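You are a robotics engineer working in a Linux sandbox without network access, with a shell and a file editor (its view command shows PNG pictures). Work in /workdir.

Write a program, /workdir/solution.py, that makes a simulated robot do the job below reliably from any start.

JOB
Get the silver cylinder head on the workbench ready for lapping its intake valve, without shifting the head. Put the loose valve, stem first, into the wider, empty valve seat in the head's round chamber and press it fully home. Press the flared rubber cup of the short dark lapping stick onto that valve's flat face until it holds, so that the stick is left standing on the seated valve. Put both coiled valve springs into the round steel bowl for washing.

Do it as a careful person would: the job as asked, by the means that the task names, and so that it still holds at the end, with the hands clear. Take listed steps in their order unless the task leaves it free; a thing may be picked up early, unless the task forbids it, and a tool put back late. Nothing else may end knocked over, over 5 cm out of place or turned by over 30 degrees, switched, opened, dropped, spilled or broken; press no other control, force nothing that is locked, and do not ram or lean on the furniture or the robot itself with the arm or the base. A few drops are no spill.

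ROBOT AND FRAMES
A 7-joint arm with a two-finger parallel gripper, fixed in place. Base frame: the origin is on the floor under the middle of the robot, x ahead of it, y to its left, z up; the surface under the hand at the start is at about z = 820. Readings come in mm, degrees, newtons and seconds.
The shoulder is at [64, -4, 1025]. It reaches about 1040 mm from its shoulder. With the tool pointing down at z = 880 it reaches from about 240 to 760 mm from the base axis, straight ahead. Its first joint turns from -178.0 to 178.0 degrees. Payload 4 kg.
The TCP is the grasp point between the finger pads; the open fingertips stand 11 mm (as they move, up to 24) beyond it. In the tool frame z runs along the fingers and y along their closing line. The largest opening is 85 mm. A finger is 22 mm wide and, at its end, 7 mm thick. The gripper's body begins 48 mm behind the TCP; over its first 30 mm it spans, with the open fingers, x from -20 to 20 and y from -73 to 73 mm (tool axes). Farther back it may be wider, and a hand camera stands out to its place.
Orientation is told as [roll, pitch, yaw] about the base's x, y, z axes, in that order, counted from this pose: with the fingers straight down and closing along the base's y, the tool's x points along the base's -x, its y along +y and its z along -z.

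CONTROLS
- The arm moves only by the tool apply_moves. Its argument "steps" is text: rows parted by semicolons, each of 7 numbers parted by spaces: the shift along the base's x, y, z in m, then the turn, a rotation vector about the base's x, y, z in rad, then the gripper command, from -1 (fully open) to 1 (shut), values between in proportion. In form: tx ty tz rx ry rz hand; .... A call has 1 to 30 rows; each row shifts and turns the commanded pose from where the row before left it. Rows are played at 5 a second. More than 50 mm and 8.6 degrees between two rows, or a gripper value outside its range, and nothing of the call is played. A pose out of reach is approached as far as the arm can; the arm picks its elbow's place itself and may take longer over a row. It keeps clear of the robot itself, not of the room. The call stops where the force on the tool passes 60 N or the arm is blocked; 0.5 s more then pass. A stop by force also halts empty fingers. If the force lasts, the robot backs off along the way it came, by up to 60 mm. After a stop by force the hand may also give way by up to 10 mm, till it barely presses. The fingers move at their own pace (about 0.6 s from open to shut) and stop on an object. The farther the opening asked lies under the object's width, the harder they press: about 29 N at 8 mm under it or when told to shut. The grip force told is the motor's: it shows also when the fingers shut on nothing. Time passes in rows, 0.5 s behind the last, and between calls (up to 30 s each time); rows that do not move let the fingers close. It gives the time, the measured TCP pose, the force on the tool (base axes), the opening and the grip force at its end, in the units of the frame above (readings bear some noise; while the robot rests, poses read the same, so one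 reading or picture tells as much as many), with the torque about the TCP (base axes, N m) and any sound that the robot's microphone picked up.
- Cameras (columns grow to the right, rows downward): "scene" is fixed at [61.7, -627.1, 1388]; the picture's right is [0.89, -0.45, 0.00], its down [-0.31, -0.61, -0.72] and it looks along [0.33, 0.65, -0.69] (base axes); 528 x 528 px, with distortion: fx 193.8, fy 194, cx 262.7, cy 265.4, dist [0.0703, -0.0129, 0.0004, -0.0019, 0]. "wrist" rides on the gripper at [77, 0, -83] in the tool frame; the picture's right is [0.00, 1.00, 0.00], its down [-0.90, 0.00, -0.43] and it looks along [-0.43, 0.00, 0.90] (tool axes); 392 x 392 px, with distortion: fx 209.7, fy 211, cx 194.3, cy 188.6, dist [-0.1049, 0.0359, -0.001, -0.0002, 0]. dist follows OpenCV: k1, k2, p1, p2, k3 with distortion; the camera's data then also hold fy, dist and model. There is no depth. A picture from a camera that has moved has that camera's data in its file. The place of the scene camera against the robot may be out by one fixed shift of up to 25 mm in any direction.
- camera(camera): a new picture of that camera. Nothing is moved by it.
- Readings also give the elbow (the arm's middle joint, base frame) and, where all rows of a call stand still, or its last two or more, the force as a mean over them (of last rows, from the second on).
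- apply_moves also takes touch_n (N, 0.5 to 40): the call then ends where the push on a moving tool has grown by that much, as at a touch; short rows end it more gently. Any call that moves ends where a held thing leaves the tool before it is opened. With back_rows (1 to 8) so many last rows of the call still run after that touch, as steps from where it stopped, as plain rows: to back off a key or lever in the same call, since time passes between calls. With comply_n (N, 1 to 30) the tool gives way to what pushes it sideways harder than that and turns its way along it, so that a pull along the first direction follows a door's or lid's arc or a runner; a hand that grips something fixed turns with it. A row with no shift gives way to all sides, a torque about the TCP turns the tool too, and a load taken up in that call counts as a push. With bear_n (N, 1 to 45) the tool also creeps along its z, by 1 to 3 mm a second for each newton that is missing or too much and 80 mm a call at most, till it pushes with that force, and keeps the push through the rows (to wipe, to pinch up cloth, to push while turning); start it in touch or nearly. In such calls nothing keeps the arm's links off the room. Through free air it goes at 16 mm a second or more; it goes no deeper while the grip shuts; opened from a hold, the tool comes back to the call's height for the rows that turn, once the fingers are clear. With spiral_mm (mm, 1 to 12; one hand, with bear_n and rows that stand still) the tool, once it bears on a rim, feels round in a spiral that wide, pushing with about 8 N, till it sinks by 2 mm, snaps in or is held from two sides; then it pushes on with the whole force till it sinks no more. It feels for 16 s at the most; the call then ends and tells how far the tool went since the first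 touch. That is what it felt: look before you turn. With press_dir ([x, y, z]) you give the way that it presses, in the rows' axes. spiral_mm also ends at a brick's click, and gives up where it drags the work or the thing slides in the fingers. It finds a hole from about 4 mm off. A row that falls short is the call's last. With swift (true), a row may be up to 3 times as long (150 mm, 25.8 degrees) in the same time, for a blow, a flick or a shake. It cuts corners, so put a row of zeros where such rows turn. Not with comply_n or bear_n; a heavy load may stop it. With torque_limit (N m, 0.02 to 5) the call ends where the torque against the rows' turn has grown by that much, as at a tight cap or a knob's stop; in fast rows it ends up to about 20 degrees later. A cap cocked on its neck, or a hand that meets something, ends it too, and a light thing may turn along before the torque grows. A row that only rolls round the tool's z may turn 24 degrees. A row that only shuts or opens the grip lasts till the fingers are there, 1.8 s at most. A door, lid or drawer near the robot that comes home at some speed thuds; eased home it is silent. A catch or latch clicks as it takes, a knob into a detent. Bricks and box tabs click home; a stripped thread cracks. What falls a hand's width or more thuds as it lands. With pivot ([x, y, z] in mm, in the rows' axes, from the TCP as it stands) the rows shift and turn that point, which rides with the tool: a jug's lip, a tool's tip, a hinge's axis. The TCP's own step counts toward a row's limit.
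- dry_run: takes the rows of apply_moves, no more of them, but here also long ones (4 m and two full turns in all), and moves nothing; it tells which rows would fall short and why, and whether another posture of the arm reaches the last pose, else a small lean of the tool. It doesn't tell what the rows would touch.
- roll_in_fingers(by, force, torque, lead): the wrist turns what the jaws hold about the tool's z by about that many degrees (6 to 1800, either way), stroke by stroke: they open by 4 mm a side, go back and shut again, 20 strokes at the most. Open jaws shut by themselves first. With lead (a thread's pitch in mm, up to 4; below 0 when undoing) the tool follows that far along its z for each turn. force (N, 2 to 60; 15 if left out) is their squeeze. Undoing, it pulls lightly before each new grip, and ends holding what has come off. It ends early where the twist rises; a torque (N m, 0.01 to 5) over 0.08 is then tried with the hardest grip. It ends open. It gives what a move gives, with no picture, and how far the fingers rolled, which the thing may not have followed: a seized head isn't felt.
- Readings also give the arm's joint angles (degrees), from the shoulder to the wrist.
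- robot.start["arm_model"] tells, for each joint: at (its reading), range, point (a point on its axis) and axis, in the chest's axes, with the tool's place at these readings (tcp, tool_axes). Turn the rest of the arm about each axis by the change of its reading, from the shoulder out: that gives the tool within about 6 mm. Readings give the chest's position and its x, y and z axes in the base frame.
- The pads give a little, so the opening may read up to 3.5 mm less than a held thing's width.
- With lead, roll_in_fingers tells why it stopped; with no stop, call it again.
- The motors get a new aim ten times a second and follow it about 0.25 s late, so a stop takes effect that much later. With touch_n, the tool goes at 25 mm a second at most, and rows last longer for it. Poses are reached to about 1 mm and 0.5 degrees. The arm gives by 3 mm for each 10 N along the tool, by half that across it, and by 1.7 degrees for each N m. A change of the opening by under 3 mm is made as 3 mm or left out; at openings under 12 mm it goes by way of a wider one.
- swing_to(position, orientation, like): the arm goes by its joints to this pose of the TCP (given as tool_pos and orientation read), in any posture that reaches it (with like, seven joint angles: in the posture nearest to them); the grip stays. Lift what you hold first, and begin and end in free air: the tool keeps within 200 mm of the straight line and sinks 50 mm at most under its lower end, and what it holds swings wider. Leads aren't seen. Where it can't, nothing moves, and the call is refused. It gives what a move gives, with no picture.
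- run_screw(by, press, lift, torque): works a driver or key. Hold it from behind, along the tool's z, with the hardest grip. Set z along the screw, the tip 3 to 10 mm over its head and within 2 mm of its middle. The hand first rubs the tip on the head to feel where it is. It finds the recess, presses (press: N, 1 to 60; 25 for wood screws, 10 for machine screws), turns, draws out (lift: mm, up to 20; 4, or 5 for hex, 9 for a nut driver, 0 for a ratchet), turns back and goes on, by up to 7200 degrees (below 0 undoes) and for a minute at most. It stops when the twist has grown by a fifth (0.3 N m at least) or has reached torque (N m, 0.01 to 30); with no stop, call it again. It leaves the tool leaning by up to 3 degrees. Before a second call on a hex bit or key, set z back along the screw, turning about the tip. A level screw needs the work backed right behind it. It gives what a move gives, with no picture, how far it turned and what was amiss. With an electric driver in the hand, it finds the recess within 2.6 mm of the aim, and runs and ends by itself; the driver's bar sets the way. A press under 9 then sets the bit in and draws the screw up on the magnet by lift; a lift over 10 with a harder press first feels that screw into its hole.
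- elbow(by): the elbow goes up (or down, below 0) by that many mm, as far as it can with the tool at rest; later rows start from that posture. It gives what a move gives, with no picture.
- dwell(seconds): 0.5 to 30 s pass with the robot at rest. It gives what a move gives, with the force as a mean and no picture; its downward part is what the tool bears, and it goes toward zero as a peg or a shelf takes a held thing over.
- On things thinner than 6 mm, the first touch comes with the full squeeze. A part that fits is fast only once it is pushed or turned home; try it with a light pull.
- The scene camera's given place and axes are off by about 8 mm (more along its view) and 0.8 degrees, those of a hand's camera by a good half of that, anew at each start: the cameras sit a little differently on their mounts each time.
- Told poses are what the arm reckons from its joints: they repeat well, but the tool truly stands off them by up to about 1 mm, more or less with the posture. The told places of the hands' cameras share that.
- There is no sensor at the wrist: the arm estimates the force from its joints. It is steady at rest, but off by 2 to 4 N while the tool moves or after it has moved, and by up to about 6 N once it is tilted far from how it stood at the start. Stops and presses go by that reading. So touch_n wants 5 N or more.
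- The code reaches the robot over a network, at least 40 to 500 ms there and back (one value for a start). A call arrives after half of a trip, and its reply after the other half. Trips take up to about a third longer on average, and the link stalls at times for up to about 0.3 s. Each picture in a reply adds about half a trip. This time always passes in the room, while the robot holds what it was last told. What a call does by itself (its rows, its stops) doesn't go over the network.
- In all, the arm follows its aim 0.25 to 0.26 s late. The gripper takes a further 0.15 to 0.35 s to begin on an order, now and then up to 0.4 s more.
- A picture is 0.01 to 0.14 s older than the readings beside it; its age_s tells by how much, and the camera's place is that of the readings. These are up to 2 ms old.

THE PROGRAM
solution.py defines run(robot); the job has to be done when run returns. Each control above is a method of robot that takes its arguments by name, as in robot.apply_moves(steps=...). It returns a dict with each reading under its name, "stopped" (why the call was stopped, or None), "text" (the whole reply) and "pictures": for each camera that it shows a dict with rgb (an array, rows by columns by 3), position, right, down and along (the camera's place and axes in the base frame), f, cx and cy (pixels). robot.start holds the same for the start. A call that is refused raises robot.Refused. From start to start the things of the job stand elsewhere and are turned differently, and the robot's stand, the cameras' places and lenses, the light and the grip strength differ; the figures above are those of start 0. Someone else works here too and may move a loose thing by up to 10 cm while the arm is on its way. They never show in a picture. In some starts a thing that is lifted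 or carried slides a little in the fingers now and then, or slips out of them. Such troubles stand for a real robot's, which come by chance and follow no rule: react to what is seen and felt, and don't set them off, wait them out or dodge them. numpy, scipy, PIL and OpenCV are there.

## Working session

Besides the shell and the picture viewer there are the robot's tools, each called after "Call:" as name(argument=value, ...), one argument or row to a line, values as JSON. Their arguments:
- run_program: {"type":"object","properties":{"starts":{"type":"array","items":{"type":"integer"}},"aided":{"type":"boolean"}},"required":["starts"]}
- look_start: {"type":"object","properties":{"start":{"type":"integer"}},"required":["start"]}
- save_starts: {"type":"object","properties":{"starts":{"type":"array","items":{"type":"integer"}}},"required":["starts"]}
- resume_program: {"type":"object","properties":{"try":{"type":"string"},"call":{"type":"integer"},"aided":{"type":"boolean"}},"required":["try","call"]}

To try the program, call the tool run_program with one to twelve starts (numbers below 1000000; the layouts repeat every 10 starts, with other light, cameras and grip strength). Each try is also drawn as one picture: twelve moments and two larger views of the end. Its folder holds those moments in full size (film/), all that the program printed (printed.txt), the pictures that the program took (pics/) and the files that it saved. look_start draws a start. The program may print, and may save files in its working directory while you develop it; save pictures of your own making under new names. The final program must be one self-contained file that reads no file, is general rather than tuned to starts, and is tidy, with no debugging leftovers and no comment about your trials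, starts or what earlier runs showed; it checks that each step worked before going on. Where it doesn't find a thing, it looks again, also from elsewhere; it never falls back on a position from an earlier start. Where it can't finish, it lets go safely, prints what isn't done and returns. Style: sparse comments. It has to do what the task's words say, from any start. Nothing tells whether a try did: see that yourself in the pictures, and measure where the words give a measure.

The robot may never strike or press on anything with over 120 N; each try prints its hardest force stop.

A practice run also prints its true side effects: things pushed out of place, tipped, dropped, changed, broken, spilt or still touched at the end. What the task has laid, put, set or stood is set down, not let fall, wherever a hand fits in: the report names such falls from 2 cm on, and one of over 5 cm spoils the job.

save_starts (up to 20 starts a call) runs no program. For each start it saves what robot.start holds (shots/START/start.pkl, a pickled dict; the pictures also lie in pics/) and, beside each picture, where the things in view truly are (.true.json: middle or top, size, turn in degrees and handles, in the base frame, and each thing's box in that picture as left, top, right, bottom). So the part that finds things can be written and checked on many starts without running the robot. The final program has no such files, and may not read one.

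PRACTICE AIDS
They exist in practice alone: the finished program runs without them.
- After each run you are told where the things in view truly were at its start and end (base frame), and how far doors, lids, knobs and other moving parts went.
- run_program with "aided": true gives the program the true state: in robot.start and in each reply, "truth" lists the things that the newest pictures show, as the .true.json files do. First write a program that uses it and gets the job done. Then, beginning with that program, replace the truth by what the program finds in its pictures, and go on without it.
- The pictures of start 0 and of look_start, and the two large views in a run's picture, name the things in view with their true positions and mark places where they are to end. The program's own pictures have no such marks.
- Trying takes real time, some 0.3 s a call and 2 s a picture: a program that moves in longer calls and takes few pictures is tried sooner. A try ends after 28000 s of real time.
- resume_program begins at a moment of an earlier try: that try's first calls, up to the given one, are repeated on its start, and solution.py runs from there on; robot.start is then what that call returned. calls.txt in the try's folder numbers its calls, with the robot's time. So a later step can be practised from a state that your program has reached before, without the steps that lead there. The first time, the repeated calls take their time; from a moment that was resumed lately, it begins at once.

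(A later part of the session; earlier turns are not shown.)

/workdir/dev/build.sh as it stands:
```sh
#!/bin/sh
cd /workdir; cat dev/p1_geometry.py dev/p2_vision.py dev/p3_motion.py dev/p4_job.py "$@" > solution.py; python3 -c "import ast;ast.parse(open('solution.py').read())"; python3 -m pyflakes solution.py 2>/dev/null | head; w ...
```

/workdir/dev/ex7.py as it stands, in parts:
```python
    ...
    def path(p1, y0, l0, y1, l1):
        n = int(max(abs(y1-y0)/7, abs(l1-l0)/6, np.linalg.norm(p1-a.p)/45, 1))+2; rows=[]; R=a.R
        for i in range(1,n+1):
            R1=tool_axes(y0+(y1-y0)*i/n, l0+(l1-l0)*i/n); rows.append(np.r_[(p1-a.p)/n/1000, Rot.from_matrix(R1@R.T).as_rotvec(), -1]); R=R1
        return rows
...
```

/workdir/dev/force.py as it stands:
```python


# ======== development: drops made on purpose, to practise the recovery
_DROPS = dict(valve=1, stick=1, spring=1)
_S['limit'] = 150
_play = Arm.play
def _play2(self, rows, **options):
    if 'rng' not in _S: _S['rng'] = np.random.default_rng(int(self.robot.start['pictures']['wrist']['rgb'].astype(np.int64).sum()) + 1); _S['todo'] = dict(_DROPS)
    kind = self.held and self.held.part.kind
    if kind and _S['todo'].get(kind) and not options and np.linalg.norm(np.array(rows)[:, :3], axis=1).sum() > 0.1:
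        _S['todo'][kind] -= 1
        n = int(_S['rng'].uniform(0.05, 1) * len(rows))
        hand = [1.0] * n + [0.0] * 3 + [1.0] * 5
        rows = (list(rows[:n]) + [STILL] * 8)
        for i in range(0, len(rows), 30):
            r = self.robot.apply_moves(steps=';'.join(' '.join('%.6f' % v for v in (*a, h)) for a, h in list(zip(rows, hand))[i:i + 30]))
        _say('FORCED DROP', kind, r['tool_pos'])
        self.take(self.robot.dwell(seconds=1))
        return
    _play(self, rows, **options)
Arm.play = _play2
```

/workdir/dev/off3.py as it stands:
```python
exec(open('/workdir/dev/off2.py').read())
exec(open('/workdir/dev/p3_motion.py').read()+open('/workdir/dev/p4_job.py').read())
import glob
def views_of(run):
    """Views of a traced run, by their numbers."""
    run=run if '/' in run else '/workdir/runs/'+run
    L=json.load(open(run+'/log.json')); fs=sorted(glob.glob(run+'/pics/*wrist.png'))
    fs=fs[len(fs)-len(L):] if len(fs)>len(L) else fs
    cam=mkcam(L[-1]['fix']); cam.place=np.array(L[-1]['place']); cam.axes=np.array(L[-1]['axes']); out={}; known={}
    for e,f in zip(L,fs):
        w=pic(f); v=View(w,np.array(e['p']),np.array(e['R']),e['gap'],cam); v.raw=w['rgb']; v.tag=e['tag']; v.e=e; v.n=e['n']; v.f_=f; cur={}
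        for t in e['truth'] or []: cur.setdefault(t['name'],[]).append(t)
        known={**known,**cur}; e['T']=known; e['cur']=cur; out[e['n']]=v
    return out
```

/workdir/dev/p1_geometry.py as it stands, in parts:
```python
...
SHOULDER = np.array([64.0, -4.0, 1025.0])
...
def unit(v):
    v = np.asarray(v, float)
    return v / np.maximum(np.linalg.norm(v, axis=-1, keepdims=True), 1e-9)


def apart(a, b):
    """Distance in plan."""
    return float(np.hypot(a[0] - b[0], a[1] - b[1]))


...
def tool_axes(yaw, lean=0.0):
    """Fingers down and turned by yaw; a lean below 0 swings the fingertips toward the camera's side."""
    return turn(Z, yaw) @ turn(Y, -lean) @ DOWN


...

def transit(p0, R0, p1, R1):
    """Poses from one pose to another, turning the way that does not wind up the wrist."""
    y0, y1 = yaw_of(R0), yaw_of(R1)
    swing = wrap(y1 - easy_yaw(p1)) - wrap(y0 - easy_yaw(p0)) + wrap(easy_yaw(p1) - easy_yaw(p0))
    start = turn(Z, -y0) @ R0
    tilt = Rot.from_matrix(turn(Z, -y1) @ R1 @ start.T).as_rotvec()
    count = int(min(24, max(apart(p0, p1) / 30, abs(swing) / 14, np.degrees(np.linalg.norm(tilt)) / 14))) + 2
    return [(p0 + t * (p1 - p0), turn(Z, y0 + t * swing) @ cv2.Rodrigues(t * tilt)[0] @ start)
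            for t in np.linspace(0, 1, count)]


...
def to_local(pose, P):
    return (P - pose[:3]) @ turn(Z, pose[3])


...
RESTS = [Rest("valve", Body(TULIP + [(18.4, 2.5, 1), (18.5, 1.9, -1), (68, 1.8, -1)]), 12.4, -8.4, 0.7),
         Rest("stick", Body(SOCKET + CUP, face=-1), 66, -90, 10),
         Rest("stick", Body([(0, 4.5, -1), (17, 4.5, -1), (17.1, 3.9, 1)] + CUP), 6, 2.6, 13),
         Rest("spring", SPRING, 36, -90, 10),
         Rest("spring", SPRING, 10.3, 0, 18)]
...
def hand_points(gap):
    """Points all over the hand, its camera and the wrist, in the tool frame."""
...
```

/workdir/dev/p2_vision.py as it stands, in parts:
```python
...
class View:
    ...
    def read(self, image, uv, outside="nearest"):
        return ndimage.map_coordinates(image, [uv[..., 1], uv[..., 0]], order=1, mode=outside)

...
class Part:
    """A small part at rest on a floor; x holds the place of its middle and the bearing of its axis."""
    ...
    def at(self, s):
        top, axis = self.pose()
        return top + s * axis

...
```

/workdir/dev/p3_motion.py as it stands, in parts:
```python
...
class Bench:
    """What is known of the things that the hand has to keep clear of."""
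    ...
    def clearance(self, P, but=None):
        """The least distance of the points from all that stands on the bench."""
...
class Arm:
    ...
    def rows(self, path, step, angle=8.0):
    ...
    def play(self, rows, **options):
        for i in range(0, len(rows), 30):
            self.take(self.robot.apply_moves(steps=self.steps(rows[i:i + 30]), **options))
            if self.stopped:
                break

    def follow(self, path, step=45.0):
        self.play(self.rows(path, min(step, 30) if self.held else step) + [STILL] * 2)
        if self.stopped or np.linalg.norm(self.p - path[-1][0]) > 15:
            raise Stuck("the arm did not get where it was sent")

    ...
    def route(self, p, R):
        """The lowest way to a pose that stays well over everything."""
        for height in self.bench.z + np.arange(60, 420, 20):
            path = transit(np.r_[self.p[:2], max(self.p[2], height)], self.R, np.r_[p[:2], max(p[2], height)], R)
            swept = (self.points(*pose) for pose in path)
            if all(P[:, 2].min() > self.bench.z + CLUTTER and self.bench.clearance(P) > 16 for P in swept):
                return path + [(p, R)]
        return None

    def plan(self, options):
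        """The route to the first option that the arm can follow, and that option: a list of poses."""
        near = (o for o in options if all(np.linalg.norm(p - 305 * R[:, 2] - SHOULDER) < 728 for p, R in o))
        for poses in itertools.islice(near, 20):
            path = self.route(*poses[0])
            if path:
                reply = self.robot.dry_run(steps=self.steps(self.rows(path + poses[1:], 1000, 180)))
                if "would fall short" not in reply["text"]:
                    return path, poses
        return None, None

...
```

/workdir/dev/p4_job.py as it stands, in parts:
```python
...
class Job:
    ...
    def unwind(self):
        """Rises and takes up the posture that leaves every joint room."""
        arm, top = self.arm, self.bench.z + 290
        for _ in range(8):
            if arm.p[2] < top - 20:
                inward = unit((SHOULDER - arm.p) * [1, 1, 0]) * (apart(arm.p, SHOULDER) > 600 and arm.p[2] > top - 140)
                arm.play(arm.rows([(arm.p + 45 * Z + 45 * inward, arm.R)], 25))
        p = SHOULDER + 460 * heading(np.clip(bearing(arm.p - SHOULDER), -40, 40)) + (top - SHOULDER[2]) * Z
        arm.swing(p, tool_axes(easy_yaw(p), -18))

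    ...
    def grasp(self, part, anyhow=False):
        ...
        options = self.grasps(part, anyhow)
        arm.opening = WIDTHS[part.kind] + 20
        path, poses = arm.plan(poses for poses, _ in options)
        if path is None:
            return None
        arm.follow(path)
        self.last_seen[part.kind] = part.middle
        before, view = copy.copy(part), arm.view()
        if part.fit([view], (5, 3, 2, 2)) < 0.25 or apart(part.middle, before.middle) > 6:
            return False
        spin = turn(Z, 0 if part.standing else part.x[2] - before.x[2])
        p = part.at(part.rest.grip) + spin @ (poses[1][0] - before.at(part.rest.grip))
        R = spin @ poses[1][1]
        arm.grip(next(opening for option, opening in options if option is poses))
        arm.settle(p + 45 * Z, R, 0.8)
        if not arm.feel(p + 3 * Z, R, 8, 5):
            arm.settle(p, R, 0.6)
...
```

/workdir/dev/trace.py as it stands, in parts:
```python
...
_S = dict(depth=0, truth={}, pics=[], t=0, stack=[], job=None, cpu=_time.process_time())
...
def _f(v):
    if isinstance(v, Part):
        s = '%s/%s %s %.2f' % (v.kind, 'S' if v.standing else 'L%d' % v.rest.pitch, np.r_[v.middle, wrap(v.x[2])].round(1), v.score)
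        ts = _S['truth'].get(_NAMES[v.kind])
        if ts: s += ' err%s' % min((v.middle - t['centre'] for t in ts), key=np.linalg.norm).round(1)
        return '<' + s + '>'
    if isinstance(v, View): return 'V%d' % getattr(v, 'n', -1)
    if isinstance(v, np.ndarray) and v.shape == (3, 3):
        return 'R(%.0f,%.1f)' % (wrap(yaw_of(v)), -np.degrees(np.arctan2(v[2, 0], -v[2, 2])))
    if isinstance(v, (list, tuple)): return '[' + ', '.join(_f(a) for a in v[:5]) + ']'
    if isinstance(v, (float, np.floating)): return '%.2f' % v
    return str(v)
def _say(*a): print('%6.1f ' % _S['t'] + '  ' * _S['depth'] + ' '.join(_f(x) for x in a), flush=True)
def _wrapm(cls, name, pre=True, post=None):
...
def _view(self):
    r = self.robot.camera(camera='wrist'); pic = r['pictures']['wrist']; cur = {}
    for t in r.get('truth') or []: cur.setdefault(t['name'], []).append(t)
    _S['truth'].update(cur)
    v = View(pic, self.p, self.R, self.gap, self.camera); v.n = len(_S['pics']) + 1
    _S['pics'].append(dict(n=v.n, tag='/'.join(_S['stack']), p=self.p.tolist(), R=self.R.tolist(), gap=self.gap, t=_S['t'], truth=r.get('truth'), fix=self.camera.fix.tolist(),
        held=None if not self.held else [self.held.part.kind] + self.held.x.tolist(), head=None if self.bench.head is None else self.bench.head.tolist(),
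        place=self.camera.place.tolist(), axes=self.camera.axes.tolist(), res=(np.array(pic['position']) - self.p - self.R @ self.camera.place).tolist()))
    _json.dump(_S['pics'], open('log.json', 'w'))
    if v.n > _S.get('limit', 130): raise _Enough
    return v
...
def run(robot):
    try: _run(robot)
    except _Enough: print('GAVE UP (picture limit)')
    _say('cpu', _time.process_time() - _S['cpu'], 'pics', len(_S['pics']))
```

Call:
run_program(
  starts=[40,41,43],
  aided=true,
)

```text
start 40: the program ran to its end; ended at 391 s after 219 calls; force stops 0; side effects: none; picture: runs/020_start40/film.png
truly, at the start (base frame, mm): intake valve middle [571.0, -403.0, 827.0], turned 105.0 degrees; valve spring middle [390.0, -620.0, 840.0], turned 90.0 degrees; steel wash bowl middle [309.0, -171.0, 850.0], turned -26.0 degrees; valve spring middle [378.0, -585.0, 840.0], turned 130.0 degrees; exhaust valve middle [523.0, -217.0, 867.0], turned -180.0 degrees; cylinder head middle [534.0, -235.0, 865.0], turned -180.0 degrees; oil can middle [280.0, 50.0, 913.0], turned -110.0 degrees; wire brush middle [492.0, 9.0, 828.0], turned 70.0 degrees; tube cap middle [628.0, -109.0, 830.0], turned 115.0 degrees; valve paste tube middle [620.0, -80.0, 829.0], turned 115.0 degrees
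truly, at the end (base frame, mm): intake valve middle [523.0, -243.0, 868.0], turned 24.0 degrees; valve spring middle [292.0, -159.0, 842.0], turned 121.0 degrees; steel wash bowl middle [309.0, -171.0, 850.0], turned -26.0 degrees; valve spring middle [327.0, -181.0, 842.0], turned -172.0 degrees; oil can middle [280.0, 50.0, 913.0], turned -110.0 degrees; lapping stick middle [523.0, -243.0, 935.0], turned 94.0 degrees; exhaust valve middle [523.0, -217.0, 867.0], turned -180.0 degrees; cylinder head middle [534.0, -235.0, 865.0], turned -180.0 degrees; wire brush middle [492.0, 9.0, 828.0], turned 70.0 degrees; spring retainer middle [390.0, -500.0, 826.0], turned 90.0 degrees; valve paste tube middle [620.0, -80.0, 829.0], turned 115.0 degrees; spring retainer middle [420.0, -530.0, 826.0], turned 90.0 degrees; steel valve tray middle [400.0, -560.0, 842.0], turned 96.0 degrees
.  -620.2  840.2    0. ] 0.95 err[ 0.  -0.2  0.2]>]
 339.2     grasp <spring/S [ 390.  -620.2  840.2    0. ] 0.95 err[ 0.  -0.2  0.2]>
 349.9       fit [V38] <spring/S [ 390.4 -619.9  840.2    0. ] 0.80 err[0.4 0.1 0.2]>
 351.5        = grip 40.50 -> None 40.40 [ 389.1 -618.8  910.4] R(118,-12.0)
 355.1        = feel [ 389.23 -617.72  862.89] R(118,-12.0) 8 5 -> False [ 388.9 -617.5  862.4] [-1.20, -0.60, 1.50]
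 358.1        = grip 0 -> None 20.40 [ 389.2 -617.8  860.1] R(118,-11.8)
 360.1      = grasp -> True
 360.1   lower_into_bowl
 360.1     look_into_bowl
 368.1        = bowl_in V40 [ 310.11 -170.58  879.22   -0.  ] -> [ 310.29 -170.55  879.22   -0.  ]
 368.1        = candidates spring [V39, V40] [ 310.29 -170.55  879.22   -0.  ] -> [<spring/S [ 323.9 -181.   842.2    0. ] 0.76 err[-3.1  0.   0.2]>, <spring/L0 [ 232.3 -139.9  830.5   71.4] 0.44 err[-94.7  41.1 -11.5]>, <spring/L0 [ 163.3 -255.7  830.5  112.1] 0.41 err[ -33.7  -75.7 -139.5]>, <spring/L0 [ 327.3 -109.5  830.5  166.7] 0.38 err[  0.3  71.5 -11.5]>, <spring/L0 [ 307.8 -235.5  830.5  170.3] 0.35 err[-19.2 -54.5 -11.5]>]
 368.1      = look_into_bowl -> [<spring/S [ 323.9 -181.   842.2    0. ] 0.76 err[-3.1  0.   0.2]>]
 375.6      = rough_bowls [V41] 0.15 [ 310.29 -170.55  879.22   -0.  ] -> [[ 308.29 -170.55  879.22    0.  ], [ 148.29 -308.55  879.22    0.  ]]
 375.6     set_down [ 290.1  -158.69  862.1 ] R(146,-11.8) 32
 379.6        = feel [ 290.1  -158.69  870.1 ] R(146,-11.8) 7 5 -> False [ 290.2 -157.4  869.8] [-1.00, -0.50, -0.20]
 381.9        = feel [ 290.1  -158.69  859.1 ] R(146,-11.8) 5 1.20 -> True [ 290.3 -157.4  861.2] [-0.30, 0.40, 1.10]
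 383.7        = grip 32 -> None 32.00 [ 290.3 -157.5  861.2] R(146,-11.8)
 385.5   look_into_bowl
 390.9      = bowl_in V43 [ 310.29 -170.55  879.22   -0.  ] -> [ 309.15 -170.85  879.22   -0.  ]
 390.9      = candidates spring [V42, V43] [ 309.15 -170.85  879.22   -0.  ] -> [<spring/S [ 292.4 -159.   842.2    0. ] 0.99 err[ 0.4 -0.   0.2]>, <spring/S [ 324.  -180.2  842.2    0. ] 0.80 err[-3.   0.8  0.2]>, <spring/L0 [ 250.7 -143.8  830.5   64.2] 0.41 err[-41.3  15.2 -11.5]>, <spring/L0 [ 245.7 -180.3  830.5   98.2] 0.41 err[-46.3 -21.3 -11.5]>, <spring/L0 [ 309.7 -103.7  830.5 -179.4] 0.40 err[ 17.7  55.3 -11.5]>]
 390.9    = look_into_bowl -> [<spring/S [ 292.4 -159.   842.2    0. ] 0.99 err[ 0.4 -0.   0.2]>, <spring/S [ 324.  -180.2  842.2    0. ] 0.80 err[-3.   0.8  0.2]>]
 390.9  = wash_springs -> True
All done.
 390.9 cpu 91.11 pics 43

start 41: the program ran to its end; ended at 475 s after 250 calls; force stops 0; side effects: none; picture: runs/020_start41/film.png
truly, at the start (base frame, mm): intake valve middle [688.0, 190.0, 827.0], turned 150.0 degrees; valve spring middle [714.0, -92.0, 840.0], turned 135.0 degrees; steel wash bowl middle [393.0, 21.0, 850.0], turned 74.0 degrees; valve spring middle [681.0, -76.0, 840.0], turned 175.0 degrees; exhaust valve middle [524.0, 287.0, 867.0], turned -135.0 degrees; oil can middle [163.0, 304.0, 913.0], turned -65.0 degrees; cylinder head middle [544.0, 282.0, 865.0], turned -135.0 degrees
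truly, at the end (base frame, mm): valve spring middle [415.0, 22.0, 842.0], turned 176.0 degrees; steel wash bowl middle [393.0, 21.0, 850.0], turned 74.0 degrees; valve spring middle [373.0, 22.0, 842.0], turned -176.0 degrees; spring retainer middle [629.0, -7.0, 826.0], turned 135.0 degrees; lapping stick middle [542.0, 268.0, 935.0], turned 111.0 degrees; spring retainer middle [672.0, -7.0, 826.0], turned 135.0 degrees; steel valve tray middle [679.0, -42.0, 842.0], turned 141.0 degrees; oil can middle [163.0, 304.0, 913.0], turned -65.0 degrees; cylinder head middle [544.0, 282.0, 865.0], turned -135.0 degrees
truly, parts that move: left workbench drawer slides from 0 (shut) to 320 (open) mm: 0 at the start, 0 to 0 on the way, 0 at the end
/L0 [607.1 -91.2 830.  141.5] 0.27 err[-88.9 -42.2 -10. ]>]
 419.7      = inspect -> [<spring/S [694.8 -47.7 839.7   0. ] 0.95 err[-1.2  1.3 -0.3]>]
 419.7     grasp <spring/S [694.8 -47.7 839.7   0. ] 0.95 err[-1.2  1.3 -0.3]>
 430.6       fit [V42] <spring/S [694.8 -47.9 839.7   0. ] 0.72 err[-1.2  1.1 -0.3]>
 432.5        = grip 40.50 -> None 40.90 [692.7 -48.2 909.2] R(176,-12.0)
 436.3        = feel [692.29 -47.69 862.39] R(176,-12.0) 8 5 -> False [693.  -47.  862.3] [0.30, 0.30, 0.20]
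 439.7        = grip 0 -> None 21.50 [692.2 -48.1 859.6] R(176,-12.0)
 441.8      = grasp -> True
 441.8   lower_into_bowl
 441.8     look_into_bowl
 449.6        = bowl_in V44 [393.29  21.71 878.72  -0.  ] -> [393.5   22.11 878.72  -0.  ]
 449.6        = candidates spring [V43, V44] [393.5   22.11 878.72  -0.  ] -> [<spring/S [411.7  20.5 841.7   0. ] 0.83 err[-3.3 -1.5 -0.3]>, <spring/L0 [ 360.8 -115.5  830.   142.1] 0.48 err[ -54.2 -137.5  -12. ]>, <spring/L0 [312.9 -37.7 830.  142.7] 0.45 err[-102.1  -59.7  -12. ]>, <spring/L0 [359.3  74.9 830.   34.9] 0.38 err[-55.7  52.9 -12. ]>, <spring/L0 [426.9 -32.6 830.   23. ] 0.35 err[ 11.9 -54.6 -12. ]>]
 449.6      = look_into_bowl -> [<spring/S [411.7  20.5 841.7   0. ] 0.83 err[-3.3 -1.5 -0.3]>]
 457.4      = rough_bowls [V45] 0.15 [393.5   22.11 878.72  -0.  ] -> [[391.5   22.11 878.72   0.  ], [ 407.5  -159.89  878.72    0.  ]]
 457.4     set_down [369.97  21.9  861.6 ] R(-175,-12.0) 32
 461.4        = feel [369.97  21.9  869.6 ] R(-175,-12.0) 7 5 -> False [369.5  22.3 869.5] [2.40, -2.40, -1.30]
 464.1        = feel [369.97  21.9  858.6 ] R(-175,-12.0) 5 1.20 -> True [370.2  22.4 861.3] [1.30, 0.60, -0.10]
 466.0        = grip 32 -> None 32.50 [370.2  22.4 861.3] R(-175,-12.0)
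 467.9   look_into_bowl
 474.4      = bowl_in V47 [393.5   22.11 878.72  -0.  ] -> [392.82  21.67 878.72  -0.  ]
 474.4      = candidates spring [V46, V47] [392.82  21.67 878.72  -0.  ] -> [<spring/S [372.7  22.2 841.7   0. ] 0.97 err[-0.3  0.2 -0.3]>, <spring/S [411.5  20.3 841.7   0. ] 0.81 err[-3.5 -1.7 -0.3]>, <spring/S [ 243.3 -145.2  837.7    0. ] 0.67 err[-129.7 -167.2   -4.3]>, <spring/L0 [ 410.2 -123.4  830.    48.7] 0.44 err[  -4.8 -145.4  -12. ]>, <spring/L0 [329.3  10.3 830.   99.5] 0.39 err[-43.7 -11.7 -12. ]>]
 474.4    = look_into_bowl -> [<spring/S [372.7  22.2 841.7   0. ] 0.97 err[-0.3  0.2 -0.3]>, <spring/S [411.5  20.3 841.7   0. ] 0.81 err[-3.5 -1.7 -0.3]>]
 474.4  = wash_springs -> True
All done.
 474.4 cpu 106.96 pics 47

start 43: the program ran to its end; ended at 687 s after 351 calls; force stops 0; side effects: none; picture: runs/020_start43/film.png
truly, at the start (base frame, mm): intake valve middle [724.0, 225.0, 827.0], turned 150.0 degrees; valve spring middle [750.0, -57.0, 840.0], turned 135.0 degrees; steel wash bowl middle [441.0, 149.0, 850.0], turned -130.0 degrees; valve spring middle [716.0, -40.0, 840.0], turned 175.0 degrees; oil can middle [198.0, 340.0, 913.0], turned -65.0 degrees; exhaust valve middle [559.0, 322.0, 867.0], turned -135.0 degrees; cylinder head middle [579.0, 317.0, 865.0], turned -135.0 degrees
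truly, at the end (base frame, mm): intake valve middle [578.0, 304.0, 868.0], turned -36.0 degrees; valve spring middle [459.0, 161.0, 842.0], turned -124.0 degrees; steel wash bowl middle [441.0, 149.0, 850.0], turned -130.0 degrees; valve spring middle [424.0, 140.0, 842.0], turned -178.0 degrees; lapping stick middle [577.0, 303.0, 935.0], turned 112.0 degrees; cylinder head middle [579.0, 317.0, 865.0], turned -135.0 degrees; spring retainer middle [665.0, 28.0, 826.0], turned 135.0 degrees; oil can middle [198.0, 340.0, 913.0], turned -65.0 degrees; spring retainer middle [707.0, 28.0, 826.0], turned 135.0 degrees; steel valve tray middle [714.0, -7.0, 842.0], turned 141.0 degrees; wire brush middle [377.0, 460.0, 828.0], turned 115.0 degrees; valve paste tube middle [531.0, 488.0, 829.0], turned 160.0 degrees
truly, parts that move: left workbench drawer slides from 0 (shut) to 320 (open) mm: 0 at the start, 0 to 0 on the way, 0 at the end
5.    -9.7]>]
 626.5      = inspect -> [<spring/S [766.3 -13.7 840.    0. ] 0.79 err[-0.7 -1.7  0. ]>, <spring/L0 [805.3 -56.3 832.3  51. ] 0.41 err[ 38.3 -44.3  -7.7]>]
 626.5     grasp <spring/S [766.3 -13.7 840.    0. ] 0.79 err[-0.7 -1.7  0. ]>
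 640.5       fit [V68] <spring/S [767.1 -11.6 840.    0. ] 0.71 err[0.1 0.4 0. ]>
 642.6        = grip 40.50 -> None 40.80 [764.  -14.1 909.9] R(-166,-12.1)
 646.6        = feel [764.74 -12.2  862.69] R(-166,-12.0) 8 5 -> False [765.1 -12.3 862.3] [-0.40, 1.70, 1.00]
 650.2        = grip 0 -> None 20.40 [765.1 -11.8 859.7] R(-166,-11.7)
 652.4      = grasp -> True
 652.4   lower_into_bowl
 652.4     look_into_bowl
 660.9        = bowl_in V70 [441.29 150.57 879.02  -0.  ] -> [441.26 150.76 879.02  -0.  ]
 660.9        = candidates spring [V69, V70] [441.26 150.76 879.02  -0.  ] -> [<spring/S [457.4 159.3 842.    0. ] 0.79 err[-1.6 -1.7  0. ]>, <spring/L0 [368.6 108.9 830.3 124.2] 0.43 err[-90.4 -52.1 -11.7]>, <spring/L0 [401.1 200.3 830.3  42.8] 0.40 err[-57.9  39.3 -11.7]>, <spring/L0 [596.   -3.3 830.3  95.6] 0.40 err[ 137.  -164.3  -11.7]>, <spring/L0 [496.  116.1 830.3  52.8] 0.34 err[ 37.  -44.9 -11.7]>]
 660.9      = look_into_bowl -> [<spring/S [457.4 159.3 842.    0. ] 0.79 err[-1.6 -1.7  0. ]>]
 669.6      = rough_bowls [V71] 0.15 [441.26 150.76 879.02  -0.  ] -> [[439.26 148.76 879.02   0.  ], [497.26  88.76 879.02   0.  ]]
 669.6     set_down [421.19 139.5  861.7 ] R(-158,-11.7) 32
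 673.7        = feel [421.19 139.5  869.7 ] R(-158,-11.7) 7 5 -> False [421.3 139.9 870. ] [-0.80, 0.80, 1.10]
 676.4        = feel [421.19 139.5  858.7 ] R(-158,-11.7) 5 1.20 -> True [421.9 139.6 861.6] [-1.40, 0.30, 0.70]
 678.2        = grip 32 -> None 31.90 [422.  139.6 861.6] R(-158,-11.8)
 680.2   look_into_bowl
 686.8      = bowl_in V73 [441.26 150.76 879.02  -0.  ] -> [440.7  149.79 879.02  -0.  ]
 686.8      = candidates spring [V72, V73] [440.7  149.79 879.02  -0.  ] -> [<spring/S [423.6 140.6 842.    0. ] 0.98 err[-0.4  0.6  0. ]>, <spring/S [457.  159.2 842.    0. ] 0.77 err[-2.  -1.8  0. ]>, <spring/L0 [592.   -0.7 830.3  83.1] 0.46 err[ 133.  -161.7  -11.7]>, <spring/L0 [495.2 184.1 830.3 121.5] 0.42 err[ 36.2  23.1 -11.7]>, <spring/L0 [384.1 118.7 830.3 120.4] 0.40 err[-39.9 -21.3 -11.7]>]
 686.8    = look_into_bowl -> [<spring/S [423.6 140.6 842.    0. ] 0.98 err[-0.4  0.6  0. ]>, <spring/S [457.  159.2 842.    0. ] 0.77 err[-2.  -1.8  0. ]>]
 686.8  = wash_springs -> True
All done.
 686.8 cpu 147.82 pics 73
```

```bash
cd /workdir && python3 - <<'EOF'
s=open('dev/trace.py').read()
s=s.replace("""def _say(*a): print('%6.1f ' % _S['t'] + '  ' * _S['depth'] + ' '.join(_f(x) for x in a), flush=True)""",
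"""import builtins as _b
def _say(*a):
    with open('trace.txt', 'a') as f: f.write('%6.1f ' % _S['t'] + ' ' * _S['depth'] + ' '.join(_f(x) for x in a) + '\\n')
def print(*a): _b.print(*a); _say('PRINT', *a)""")
s=s.replace("for a in v[:5])","for a in v[:3 if v and isinstance(v[0], Part) else 6])")
s=s.replace("    _say('cpu'","    print('cpu'").replace("_time.process_time() - _S['cpu']","round(_time.process_time() - _S['cpu'])")
open('dev/trace.py','w').write(s)
EOF
grep -v "candidates\|bowl_in\|= feel\|refit\|rough_b" runs/020_start43/printed.txt | cut -c1-170 | sed -n 1,100p
```

```text
   0.0 find_head
   0.0   unwind
  23.1    = sweep 460 -18 [40, 13, -14, -41] -> [V1, V2, V3, V4]
  54.1    = calibrate [V5, V6, V7, V8, V9] -> True [568.29 313.44 910.02  44.91] [ 4.9  -0.83 -3.49  0.07  0.04  0.04]
  54.1    = find_tray [V1, V2, V3, V4, V5] -> None [714.58  -7.62 864.02 140.49]
  54.1  = find_head -> True
  54.1 seat_valve
  62.0    = seat_is_filled -> False
  62.0   fetch valve
  62.0     inspect valve [723.35 225.4  827.45]
  81.5      = inspect -> [<valve/L-8 [723.6 225.2 827.4  24.6] 0.54 err[-0.4  0.2  0.4]>]
  81.5     grasp <valve/L-8 [723.6 225.2 827.4  24.6] 0.54 err[-0.4  0.2  0.4]>
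  87.6       fit [V13] <valve/L-8 [723.5 225.4 827.4  24.9] 0.52 err[-0.5  0.4  0.4]>
  89.7        = grip 45.00 -> None 45.10 [689.6 209.  899. ] R(-156,-17.0)
  98.7        = grip 0 -> None 24.40 [689.  209.7 848.7] R(-155,-17.1)
 100.8      = grasp -> True
 100.8   line_up [ -0.58 -13.13 -32.  ]
 113.0      = measure [V14, V15, V16] -> True [-0.92  0.2  17.41 64.15  0.74] err [ 0.47  0.1  -0.45] tilt 1 0.87
 113.0    = line_up -> [[563.02 311.38 952.8 ], R(-28,64.2)]
 113.0   find_guide [563.02 311.38 952.8 ] R(-28,64.2)
 140.6      = sink 32 -> True [562.3 311.8 956.4] [1.30, 0.90, -0.70]
 148.4      = sink 10 -> False [562.8 310.9 952.4] [1.20, 1.40, 3.60]
 159.9      = sink 10 -> True [563.1 310.9 945.5] [1.60, 2.20, 0.30]
 159.9    = find_guide -> True
 168.2    = sink 13.67 -> True [563.1 311.1 932. ] [1.20, 2.20, -0.50]
 170.2    = grip 34 -> None 34.00 [563.2 311.2 932.2] R(-28,63.9)
 180.7    = seat_is_filled -> True
 180.7   press_valve
 196.0      = press 22 -> None [576.3 305.1 924.7] [-3.40, -2.20, 21.50]
seat_valve: the arm did not get where it was sent
 198.0 seat_valve
 201.4    = seat_is_filled -> True
 204.0    = seat_is_filled -> True
 204.0   press_valve
 219.3      = press 22 -> None [575.8 305.4 924.8] [-5.80, -2.50, 22.80]
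 221.3    = press_valve -> True
 221.3  = seat_valve -> True
 221.3 stand_stick
 221.3   fetch stick
 221.3     inspect stick [797.65 332.67 853.02]
 245.7      = inspect -> [<stick/S [798.5 332.5 853.    0. ] 0.81 err[-0.5  0.5  0. ]>]
 245.7     grasp <stick/S [798.5 332.5 853.    0. ] 0.81 err[-0.5  0.5  0. ]>
 255.0       fit [V22] <stick/S [799.4 332.2 853.    0. ] 0.39 err[0.4 0.2 0. ]>
 257.1        = grip 32.00 -> None 32.40 [795.5 330.4 937.4] R(-156,-20.3)
 267.2        = grip 0 -> None 12.00 [795.4 330.1 888. ] R(-156,-19.9)
 269.4      = grasp -> True
 269.4   line_up [ -0.58 -13.13  -8.5 ]
stand_stick: no clear way there
 269.4 put_aside
 276.0   set_down [719.2  226.03 888.  ] R(169,-19.9) 27.00
 283.3      = grip 27.00 -> None 27.60 [719.3 226.1 887.5] R(169,-19.9)
 285.3 stand_stick
 285.3   fetch stick
 285.3     inspect stick [719.2  226.03 888.  ]
 295.0      = inspect -> [<stick/S [724.  225.3 853.    0. ] 0.63 err[-0.   0.3  0. ]>]
 295.0     grasp <stick/S [724.  225.3 853.    0. ] 0.63 err[-0.   0.3  0. ]>
 304.0       fit [V25] <stick/S [723.7 225.2 853.    0. ] 0.24 err[-0.3  0.2  0. ]>
 304.0      = grasp -> False
 304.0     inspect stick [723.97 225.34 853.02]
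 313.8      = inspect -> [<stick/S [723.9 225.4 853.    0. ] 0.63 err[-0.1  0.4  0. ]>]
 313.8     grasp <stick/S [723.9 225.4 853.    0. ] 0.63 err[-0.1  0.4  0. ]>
 323.4       fit [V28] <stick/S [723.7 225.  853.    0. ] 0.22 err[-0.3  0.   0. ]>
 323.4      = grasp -> False
 323.4     inspect stick [723.91 225.35 853.02]
 333.4      = inspect -> [<stick/S [724.1 225.3 853.    0. ] 0.65 err[0.1 0.3 0. ]>]
 333.4     grasp <stick/S [724.1 225.3 853.    0. ] 0.65 err[0.1 0.3 0. ]>
 341.8       fit [V31] <stick/S [723.8 225.3 853.    0. ] 0.21 err[-0.2  0.3  0. ]>
 341.8      = grasp -> False
 341.8     inspect stick [724.07 225.29 853.02]
 351.6      = inspect -> [<stick/S [724.1 225.3 853.    0. ] 0.64 err[0.1 0.3 0. ]>]
 351.6     grasp <stick/S [724.1 225.3 853.    0. ] 0.64 err[0.1 0.3 0. ]>
 360.3       fit [V34] <stick/S [723.9 225.4 853.    0. ] 0.22 err[-0.1  0.4  0. ]>
 360.3      = grasp -> False
 360.3     inspect stick [724.12 225.32 853.02]
 370.2      = inspect -> [<stick/S [724.1 225.5 853.    0. ] 0.64 err[0.1 0.5 0. ]>]
 370.2     grasp <stick/S [724.1 225.5 853.    0. ] 0.64 err[0.1 0.5 0. ]>
 379.1       fit [V37] <stick/S [723.8 225.2 853.    0. ] 0.21 err[-0.2  0.2  0. ]>
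 379.1      = grasp -> False
 379.1     inspect stick [724.1  225.46 853.02]
 388.7      = inspect -> [<stick/S [724.  225.4 853.    0. ] 0.65 err[-0.   0.4  0. ]>]
 388.7     grasp <stick/S [724.  225.4 853.    0. ] 0.65 err[-0.   0.4  0. ]>
 398.8       fit [V40] <stick/S [723.6 225.3 853.    0. ] 0.20 err[-0.4  0.3  0. ]>
 398.8      = grasp -> False
stand_stick: the stick could not be gripped
 398.8 stand_stick
 398.8   fetch stick
 398.8     inspect stick [723.97 225.4  853.02]
 403.0       !! [663.20, 147.90, 931.40] [-2.00, 1.00, -1.40] 85.20 [out of reach, approached as far as the arm can: row 9 (row 9: joint 7 at its end (1 is at the shoulde
 408.1      = inspect -> [<stick/S [724.1 225.4 853.    0. ] 0.65 err[0.1 0.4 0. ]>]
 408.1     grasp <stick/S [724.1 225.4 853.    0. ] 0.65 err[0.1 0.4 0. ]>
 418.1       fit [V43] <stick/S [723.7 225.3 853.    0. ] 0.24 err[-0.3  0.3  0. ]>
 418.1      = grasp -> False
 418.1     inspect stick [724.06 225.37 853.02]
 427.9      = inspect -> [<stick/S [724.  225.3 853.    0. ] 0.64 err[-0.   0.3  0. ]>]
 427.9     grasp <stick/S [724.  225.3 853.    0. ] 0.64 err[-0.   0.3  0. ]>
 438.0       fit [V46] <stick/S [723.7 225.5 853.    0. ] 0.21 err[-0.3  0.5  0. ]>
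 438.0      = grasp -> False
 438.0     inspect stick [724.   225.31 853.02]
 447.4      = inspect -> [<stick/S [724.3 225.4 853.    0. ] 0.64 err[0.3 0.4 0. ]>]
 447.4     grasp <stick/S [724.3 225.4 853.    0. ] 0.64 err[0.3 0.4 0. ]>
```

```bash
cd /workdir && for r in 40 41; do grep  "sink\|measure\|fit \|calibrate\|press \|find_guide\|= inspect" runs/020_start$r/printed.txt | cut -c1-150; done
```

```text
  47.1    = calibrate [V5, V6, V7, V8, V9] -> True [ 523.99 -230.02  910.22   -0.15] [-0.   -0.58  0.34  0.07  0.4  -0.21]
  71.6      = inspect -> [<valve/L-8 [ 571.3 -402.5  827.7  -20.7] 0.51 err[0.3 0.5 0.7]>]
  77.8       fit [V13] <valve/L-8 [ 571.8 -402.4  827.7  -20.7] 0.47 err[0.8 0.6 0.7]>
 100.7      = measure [V14, V15, V16] -> True [-1.05 -0.16 17.57 64.79  0.5 ] err [ 0.87 -0.09  0.4 ] tilt 1 0.80
 100.7   find_guide [ 509.74 -252.22  952.74] R(34,64.8)
 123.1      = sink 32 -> True [ 510.2 -252.5  957.2] [-1.20, 2.90, 0.80]
 131.6      = sink 10 -> True [ 509.9 -252.   945.9] [-2.00, 3.10, 1.40]
 131.6    = find_guide -> True
 138.6    = sink 13.86 -> True [ 509.9 -252.1  932. ] [-1.30, 2.70, 1.10]
 164.5      = press 22 -> None [ 523.2 -240.9  925.5] [-5.70, 2.80, 21.90]
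 189.6      = inspect -> [<stick/S [ 700.7 -380.1  853.2    0. ] 0.80 err[ 0.7 -0.1  0.2]>]
 198.2       fit [V20] <stick/S [ 700.3 -379.4  853.2    0. ] 0.40 err[0.3 0.6 0.2]>
 216.8      = measure [V21, V22, V23] -> True [  1.35   0.07   2.88 -11.64  -0.29] err [-0.57 -0.16 -0.02] tilt 0 0.80
 227.5    = press 12 -> None [ 521.4 -241.9  970.1] [-0.80, 0.20, 11.30]
 240.0     fit [V24, V25] <stick/S [ 523.6 -243.6  934.7    0. ] 0.63 err[ 0.6 -0.6 -0.3]>
 273.4      = inspect -> []
 284.8      = inspect -> [<spring/S [ 378.3 -585.1  840.2    0. ] 0.91 err[ 0.3 -0.1  0.2]>, <spring/S [ 390.4 -620.1  840.2    0. ] 0.88 err[ 0.4 -0.
 293.8       fit [V32] <spring/S [ 378.3 -585.1  840.2    0. ] 0.82 err[ 0.3 -0.1  0.2]>
 339.2      = inspect -> [<spring/S [ 390.  -620.2  840.2    0. ] 0.95 err[ 0.  -0.2  0.2]>]
 349.9       fit [V38] <spring/S [ 390.4 -619.9  840.2    0. ] 0.80 err[0.4 0.1 0.2]>
  50.6    = calibrate [V5, V6, V7, V8, V9] -> True [532.41 278.92 909.72  44.98] [-1.49  2.21  1.75 -0.53  0.13 -0.29]
  78.5      = inspect -> [<valve/L-8 [687.6 190.9 827.2  24.6] 0.58 err[-0.4  0.9  0.2]>]
  85.1       fit [V13] <valve/L-8 [687.5 190.9 827.2  24.8] 0.60 err[-0.5  0.9  0.2]>
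 107.2      = measure [V14, V15, V16] -> True [-1.19  0.28 17.92 65.93  0.58] err [-1.1   1.24 -1.14] tilt 0 1.86
 107.2   find_guide [541.69 251.46 951.81] R(91,65.9)
 129.2      = sink 32 -> True [541.3 251.7 955.1] [4.80, 0.10, -4.20]
 138.7      = sink 10 -> True [541.1 251.8 945.6] [4.70, -0.20, -4.50]
 138.7    = find_guide -> True
 146.3    = sink 14.15 -> True [541.3 251.8 931.8] [4.20, 0.60, -4.30]
 173.2      = press 22 -> None [539.7 270.6 924.3] [-4.70, -2.10, 22.40]
 198.9      = inspect -> [<stick/S [762.5 297.3 852.7   0. ] 0.83 err[-1.5  0.3 -0.3]>]
 207.9       fit [V20] <stick/S [761.9 298.3 852.7   0. ] 0.35 err[-2.1  1.3 -0.3]>
 247.4      = inspect -> [<stick/S [687.8 191.5 852.7   0. ] 0.67 err[-1.2  1.5 -0.3]>]
 255.9       fit [V23] <stick/S [687.7 191.3 852.7   0. ] 0.31 err[-1.3  1.3 -0.3]>
 277.1      = measure [V24, V25, V26] -> True [  2.6    0.01   2.11 -12.17   0.2 ] err [-1.05  0.21 -0.23] tilt 0 0.29
 288.9    = press 12 -> None [538.2 267.2 968.8] [2.30, -1.60, 12.40]
 301.5     fit [V27, V28] <stick/S [540.7 268.6 934.9   0. ] 0.54 err[-1.3  0.6 -0.1]>
 338.9      = inspect -> [<spring/S [680.2 -74.5 839.7   0. ] 0.92 err[-0.8  1.5 -0.3]>, <spring/S [713.5 -90.5 839.7   0. ] 0.90 err[-0.5  1.5 -0.3]>
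 348.7       fit [V33] <spring/S [680.2 -74.5 839.7   0. ] -0.13 err[-15.8 -25.5  -0.3]>
 358.2      = inspect -> [<spring/S [713.4 -90.5 839.7   0. ] 0.93 err[-0.6  1.5 -0.3]>, <spring/S [694.7 -47.4 839.7   0. ] 0.92 err[-1.3  1.6 -0.3]>
 368.5       fit [V36] <spring/S [713.4 -90.5 839.7   0. ] 0.79 err[-0.6  1.5 -0.3]>
 419.7      = inspect -> [<spring/S [694.8 -47.7 839.7   0. ] 0.95 err[-1.2  1.3 -0.3]>]
 430.6       fit [V42] <spring/S [694.8 -47.9 839.7   0. ] 0.72 err[-1.2  1.1 -0.3]>
```

```bash
cd /workdir && cat > tmp/u6.py <<'EOF'
exec(open('/workdir/dev/off3.py').read())
b=Bench([62,-627,1388]); b.head=np.array([523.99,-230.02,910.22,-0.15]); b.tray=np.array([400,-560,864,96.]); b.bowl=np.array([309,-171,879,0.])
part=Part(RESTS[0],[571.3,-402.5,-20.7],820); point=part.at(0.7)
for lean in (-17,-22,-27,-33):
    R=tool_axes(part.x[2]+180,lean); p=point-18*R[:,2]; H=hand_points(45); P=p+H@R.T
    d=np.array([b.clearance(q[None]) for q in P]); i=d.argmin(); print(lean,len(P),d[i],H[i],to_local(b.head,P[i]),P[i])
t=time.time(); [b.clearance(P) for _ in range(100)]; print((time.time()-t)*10,'ms')
EOF
python3 tmp/u6.py
```

```text
-17 907 7.03250297497849 [-15.92 -51.98 -50.62] [  2.12 -99.73 -16.96] [ 525.85 -329.76  893.26]
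-22 907 4.0066004204796855 [-17.86 -61.37 -57.09] [ -3.38 -87.64 -14.99] [ 520.38 -317.65  895.23]
-27 907 -0.12737002771336847 [-17.86 -61.37 -57.09] [ -8.36 -85.77 -19.13] [ 515.41 -315.77  891.09]
-33 907 -5.675776529245695 [-17.86 -61.37 -57.09] [-13.86 -83.71 -24.68] [ 509.91 -313.7   885.54]
1.712796688079834 ms
```

```bash
cd /workdir && cat > dev/edit.py <<'EOF'
class F:
    def __init__(s,p): s.p='/workdir/dev/'+p; s.s=open(s.p).read()
    def rep(s,a,b):
        assert s.s.count(a)==1,(s.s.count(a),a)
        s.s=s.s.replace(a,b); open(s.p,'w').write(s.s); return s
    def between(s,a,b,new):
        assert s.s.count(a)==1,(s.s.count(a),a)
        i=s.s.index(a); j=s.s.index(b,i+len(a)); s.s=s.s[:i]+new+s.s[j:]; open(s.p,'w').write(s.s); return s
G,V,M,J,T=[F(p) for p in('p1_geometry.py','p2_vision.py','p3_motion.py','p4_job.py','trace.py')]
EOF
python3 - <<'EOF'
exec(open('/workdir/dev/edit.py').read())
G.rep('''def transit(''','''def within_reach(p, R):
    """The pose itself, or else drawn toward the robot till the wrist gets there."""
    wrist = p - 305 * R[:, 2] - SHOULDER
    excess = np.hypot(*wrist[:2]) - np.sqrt(max(725 ** 2 - wrist[2] ** 2, 0))
    return p - max(excess, 0) * unit(wrist * [1, 1, 0]), R


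def transit(''')
M.rep('''        if self.stopped or np.linalg.norm(self.p - path[-1][0]) > 15:
''','''        if self.stopped or np.linalg.norm(self.p - path[-1][0]) > 25:
''')
M.rep('''            swept = (self''','''            path = [within_reach(*pose) for pose in path]
            swept = (self''')
M.rep('''all(np.linalg.norm(p - 305 * R[:, 2] - SHOULDER) < 728 for p, R in o))''','''all(apart(within_reach(p, R)[0], p) < 4 for p, R in o))''')
J.between('''        for _ in range(8):
            if arm.p[2] < top - 20:''','''        p = SHOULDER + 460''','''        rise = np.arange(arm.p[2] + 25, top - 30, 25)
        arm.play(arm.rows([within_reach(np.r_[arm.p[:2], z], arm.R) for z in rise], 30))
''')
J.rep("(5, 3, 2, 2)) < 0.25","(5, 3, 2, 2)) < 0.12")
T.rep("gap=self.gap, t=_S['t'],","gap=self.gap, t=_S['t'], q=_S['reply']['joint angles'],")
EOF
dev/build.sh dev/trace.py dev/force.py
```

```text
1273 solution.py
```

Call:
run_program(
  starts=[42,44,45,49],
  aided=true,
)

```text
start 42: the program ran to its end; ended at 1199 s after 589 calls; force stops 0; side effects: oil can was pushed out of place; valve spring was dropped, not set down; valve spring was let fall 15 cm into its place; picture: runs/021_start42/film.png
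truly, at the start (base frame, mm): intake valve middle [688.0, 190.0, 827.0], turned 150.0 degrees; valve spring middle [714.0, -92.0, 840.0], turned 135.0 degrees; steel wash bowl middle [395.0, 109.0, 850.0], turned -70.0 degrees; valve spring middle [681.0, -76.0, 840.0], turned 175.0 degrees; oil can middle [163.0, 304.0, 913.0], turned -65.0 degrees; wire brush middle [341.0, 424.0, 828.0], turned 115.0 degrees; exhaust valve middle [524.0, 287.0, 867.0], turned -135.0 degrees; cylinder head middle [544.0, 282.0, 865.0], turned -135.0 degrees; valve paste tube middle [495.0, 452.0, 829.0], turned 160.0 degrees; tube cap middle [521.0, 437.0, 830.0], turned 160.0 degrees; funnel middle [28.0, 467.0, 882.0], turned 135.0 degrees
truly, at the end (base frame, mm): intake valve middle [531.0, 198.0, 828.0], turned 143.0 degrees; valve spring middle [416.0, 121.0, 842.0], turned 163.0 degrees; steel wash bowl middle [397.0, 109.0, 850.0], turned -69.0 degrees; valve spring middle [302.0, 65.0, 830.0], turned -102.0 degrees; torch middle [735.0, -283.0, 842.0], turned 150.0 degrees; steel valve tray middle [651.0, -46.0, 842.0], turned 150.0 degrees; spring retainer middle [640.0, -12.0, 826.0], turned 143.0 degrees; spring retainer middle [599.0, -17.0, 826.0], turned 144.0 degrees; cotton rag middle [953.0, -74.0, 821.0], its own corners [[1105.0, -73.0, 822.0], [952.0, 79.0, 822.0], [798.0, -76.0, 821.0], [957.0, -228.0, 822.0]], 98% lying open
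seat_valve: the valve slipped out of the fingers
seat_valve: the valve is not to be found
seat_valve: the valve is not to be found
seat_valve: the valve is not to be found
wash_springs: the spring slipped out of the fingers
GAVE UP (picture limit)
cpu 248 pics 151

start 44: the program ran to its end; ended at 1097 s after 594 calls; force stops 0; side effects: oil can was pushed out of place; valve spring was dropped, not set down; valve spring was let fall 14 cm into its place; picture: runs/021_start44/film.png
truly, at the start (base frame, mm): intake valve middle [571.0, -353.0, 827.0], turned 105.0 degrees; valve spring middle [390.0, -570.0, 840.0], turned 90.0 degrees; steel wash bowl middle [318.0, -165.0, 850.0], turned 111.0 degrees; valve spring middle [378.0, -535.0, 840.0], turned 130.0 degrees; spring retainer middle [390.0, -450.0, 826.0], turned 90.0 degrees; steel valve tray middle [400.0, -510.0, 842.0], turned 96.0 degrees
truly, at the end (base frame, mm): intake valve middle [492.0, -268.0, 854.0], turned -46.0 degrees; valve spring middle [237.0, -90.0, 830.0], turned 16.0 degrees; steel wash bowl middle [319.0, -166.0, 850.0], turned 111.0 degrees; valve spring middle [338.0, -175.0, 842.0], turned 113.0 degrees; funnel middle [300.0, 310.0, 882.0], turned 90.0 degrees; rubber mallet middle [460.0, 400.0, 849.0], turned 100.0 degrees; paint brush middle [600.0, 330.0, 827.0], turned 110.0 degrees; oil can middle [359.0, 27.0, 913.0], turned 95.0 degrees; wire brush middle [492.0, 59.0, 828.0], turned 70.0 degrees; bottle cap middle [800.0, 450.0, 1019.0], turned 90.0 degrees
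seat_valve: the valve slipped out of the fingers
seat_valve: the valve is not to be found
seat_valve: the valve is not to be found
seat_valve: the arm did not get where it was sent
wash_springs: the spring slipped out of the fingers
GAVE UP (picture limit)
cpu 275 pics 151

start 45: the program ran to its end; ended at 992 s after 515 calls; force stops 0; side effects: oil can was pushed out of place; valve spring was dropped, not set down; valve spring was let fall 15 cm into its place; picture: runs/021_start45/film.png
truly, at the start (base frame, mm): intake valve middle [571.0, -353.0, 827.0], turned 105.0 degrees; valve spring middle [390.0, -570.0, 840.0], turned 90.0 degrees; steel wash bowl middle [279.0, -233.0, 850.0], turned -128.0 degrees; valve spring middle [378.0, -535.0, 840.0], turned 130.0 degrees; exhaust valve middle [523.0, -167.0, 867.0], turned -180.0 degrees; cylinder head middle [534.0, -185.0, 865.0], turned -180.0 degrees; tube cap middle [628.0, -59.0, 830.0], turned 115.0 degrees; valve paste tube middle [620.0, -30.0, 829.0], turned 115.0 degrees; wire brush middle [492.0, 59.0, 828.0], turned 70.0 degrees; oil can middle [280.0, 100.0, 913.0], turned -110.0 degrees; lapping stick middle [700.0, -330.0, 853.0], turned 90.0 degrees
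truly, at the end (base frame, mm): intake valve middle [505.0, -294.0, 854.0], turned 3.0 degrees; valve spring middle [294.0, -251.0, 842.0], turned 112.0 degrees; steel wash bowl middle [282.0, -234.0, 850.0], turned -130.0 degrees; valve spring middle [216.0, -175.0, 838.0], turned -146.0 degrees; exhaust valve middle [523.0, -167.0, 867.0], turned -180.0 degrees; cylinder head middle [534.0, -185.0, 865.0], turned -180.0 degrees; lapping stick middle [700.0, -330.0, 853.0], turned 90.0 degrees; spring retainer middle [390.0, -450.0, 826.0], turned 90.0 degrees; spring retainer middle [420.0, -480.0, 826.0], turned 90.0 degrees; steel valve tray middle [400.0, -510.0, 842.0], turned 96.0 degrees; valve paste tube middle [620.0, -30.0, 829.0], turned 115.0 degrees; wire brush middle [492.0, 59.0, 828.0], turned 70.0 degrees; oil can middle [246.0, 2.0, 913.0], turned -113.0 degrees
seat_valve: the valve slipped out of the fingers
seat_valve: the valve is not to be found
seat_valve: the valve is not to be found
seat_valve: the valve is not to be found
wash_springs: the spring slipped out of the fingers
wash_springs: the arm did not get where it was sent
GAVE UP (picture limit)
cpu 281 pics 151

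start 49: the program ran to its end; ended at 1085 s after 593 calls; force stops 0; side effects: bench lapping stick tipped; oil can was pushed out of place; picture: runs/021_start49/film.png
truly, at the start (base frame, mm): intake valve middle [688.0, 190.0, 827.0], turned 150.0 degrees; valve spring middle [714.0, -92.0, 840.0], turned 135.0 degrees; steel wash bowl middle [298.0, 114.0, 850.0], turned -72.0 degrees; valve spring middle [681.0, -76.0, 840.0], turned 175.0 degrees
truly, at the end (base frame, mm): intake valve guide top [542.0, 268.0, 834.0], turned -135.0 degrees; valve spring middle [714.0, -92.0, 840.0], turned 135.0 degrees; steel wash bowl middle [298.0, 114.0, 850.0], turned -72.0 degrees; valve spring middle [681.0, -76.0, 840.0], turned 175.0 degrees; lapping stick middle [774.0, 262.0, 828.0], turned 34.0 degrees; spring retainer middle [672.0, -7.0, 826.0], turned 135.0 degrees; cylinder head middle [544.0, 282.0, 865.0], turned -135.0 degrees; spring retainer middle [629.0, -7.0, 826.0], turned 135.0 degrees; steel valve tray middle [679.0, -42.0, 842.0], turned 141.0 degrees; cotton rag middle [953.0, -74.0, 821.0], its own corners [[1105.0, -73.0, 822.0], [952.0, 79.0, 822.0], [798.0, -76.0, 821.0], [957.0, -228.0, 822.0]], 98% lying open; valve paste tube middle [495.0, 452.0, 829.0], turned 160.0 degrees
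truly, parts that move: left workbench drawer slides from 0 (shut) to 320 (open) mm: 0 at the start, 0 to 0 on the way, 0 at the end
seat_valve: the valve slipped out of the fingers
stand_stick: the stick slipped out of the fingers
stand_stick: the stick is not to be found
stand_stick: the stick is not to be found
GAVE UP (picture limit)
cpu 268 pics 151
```

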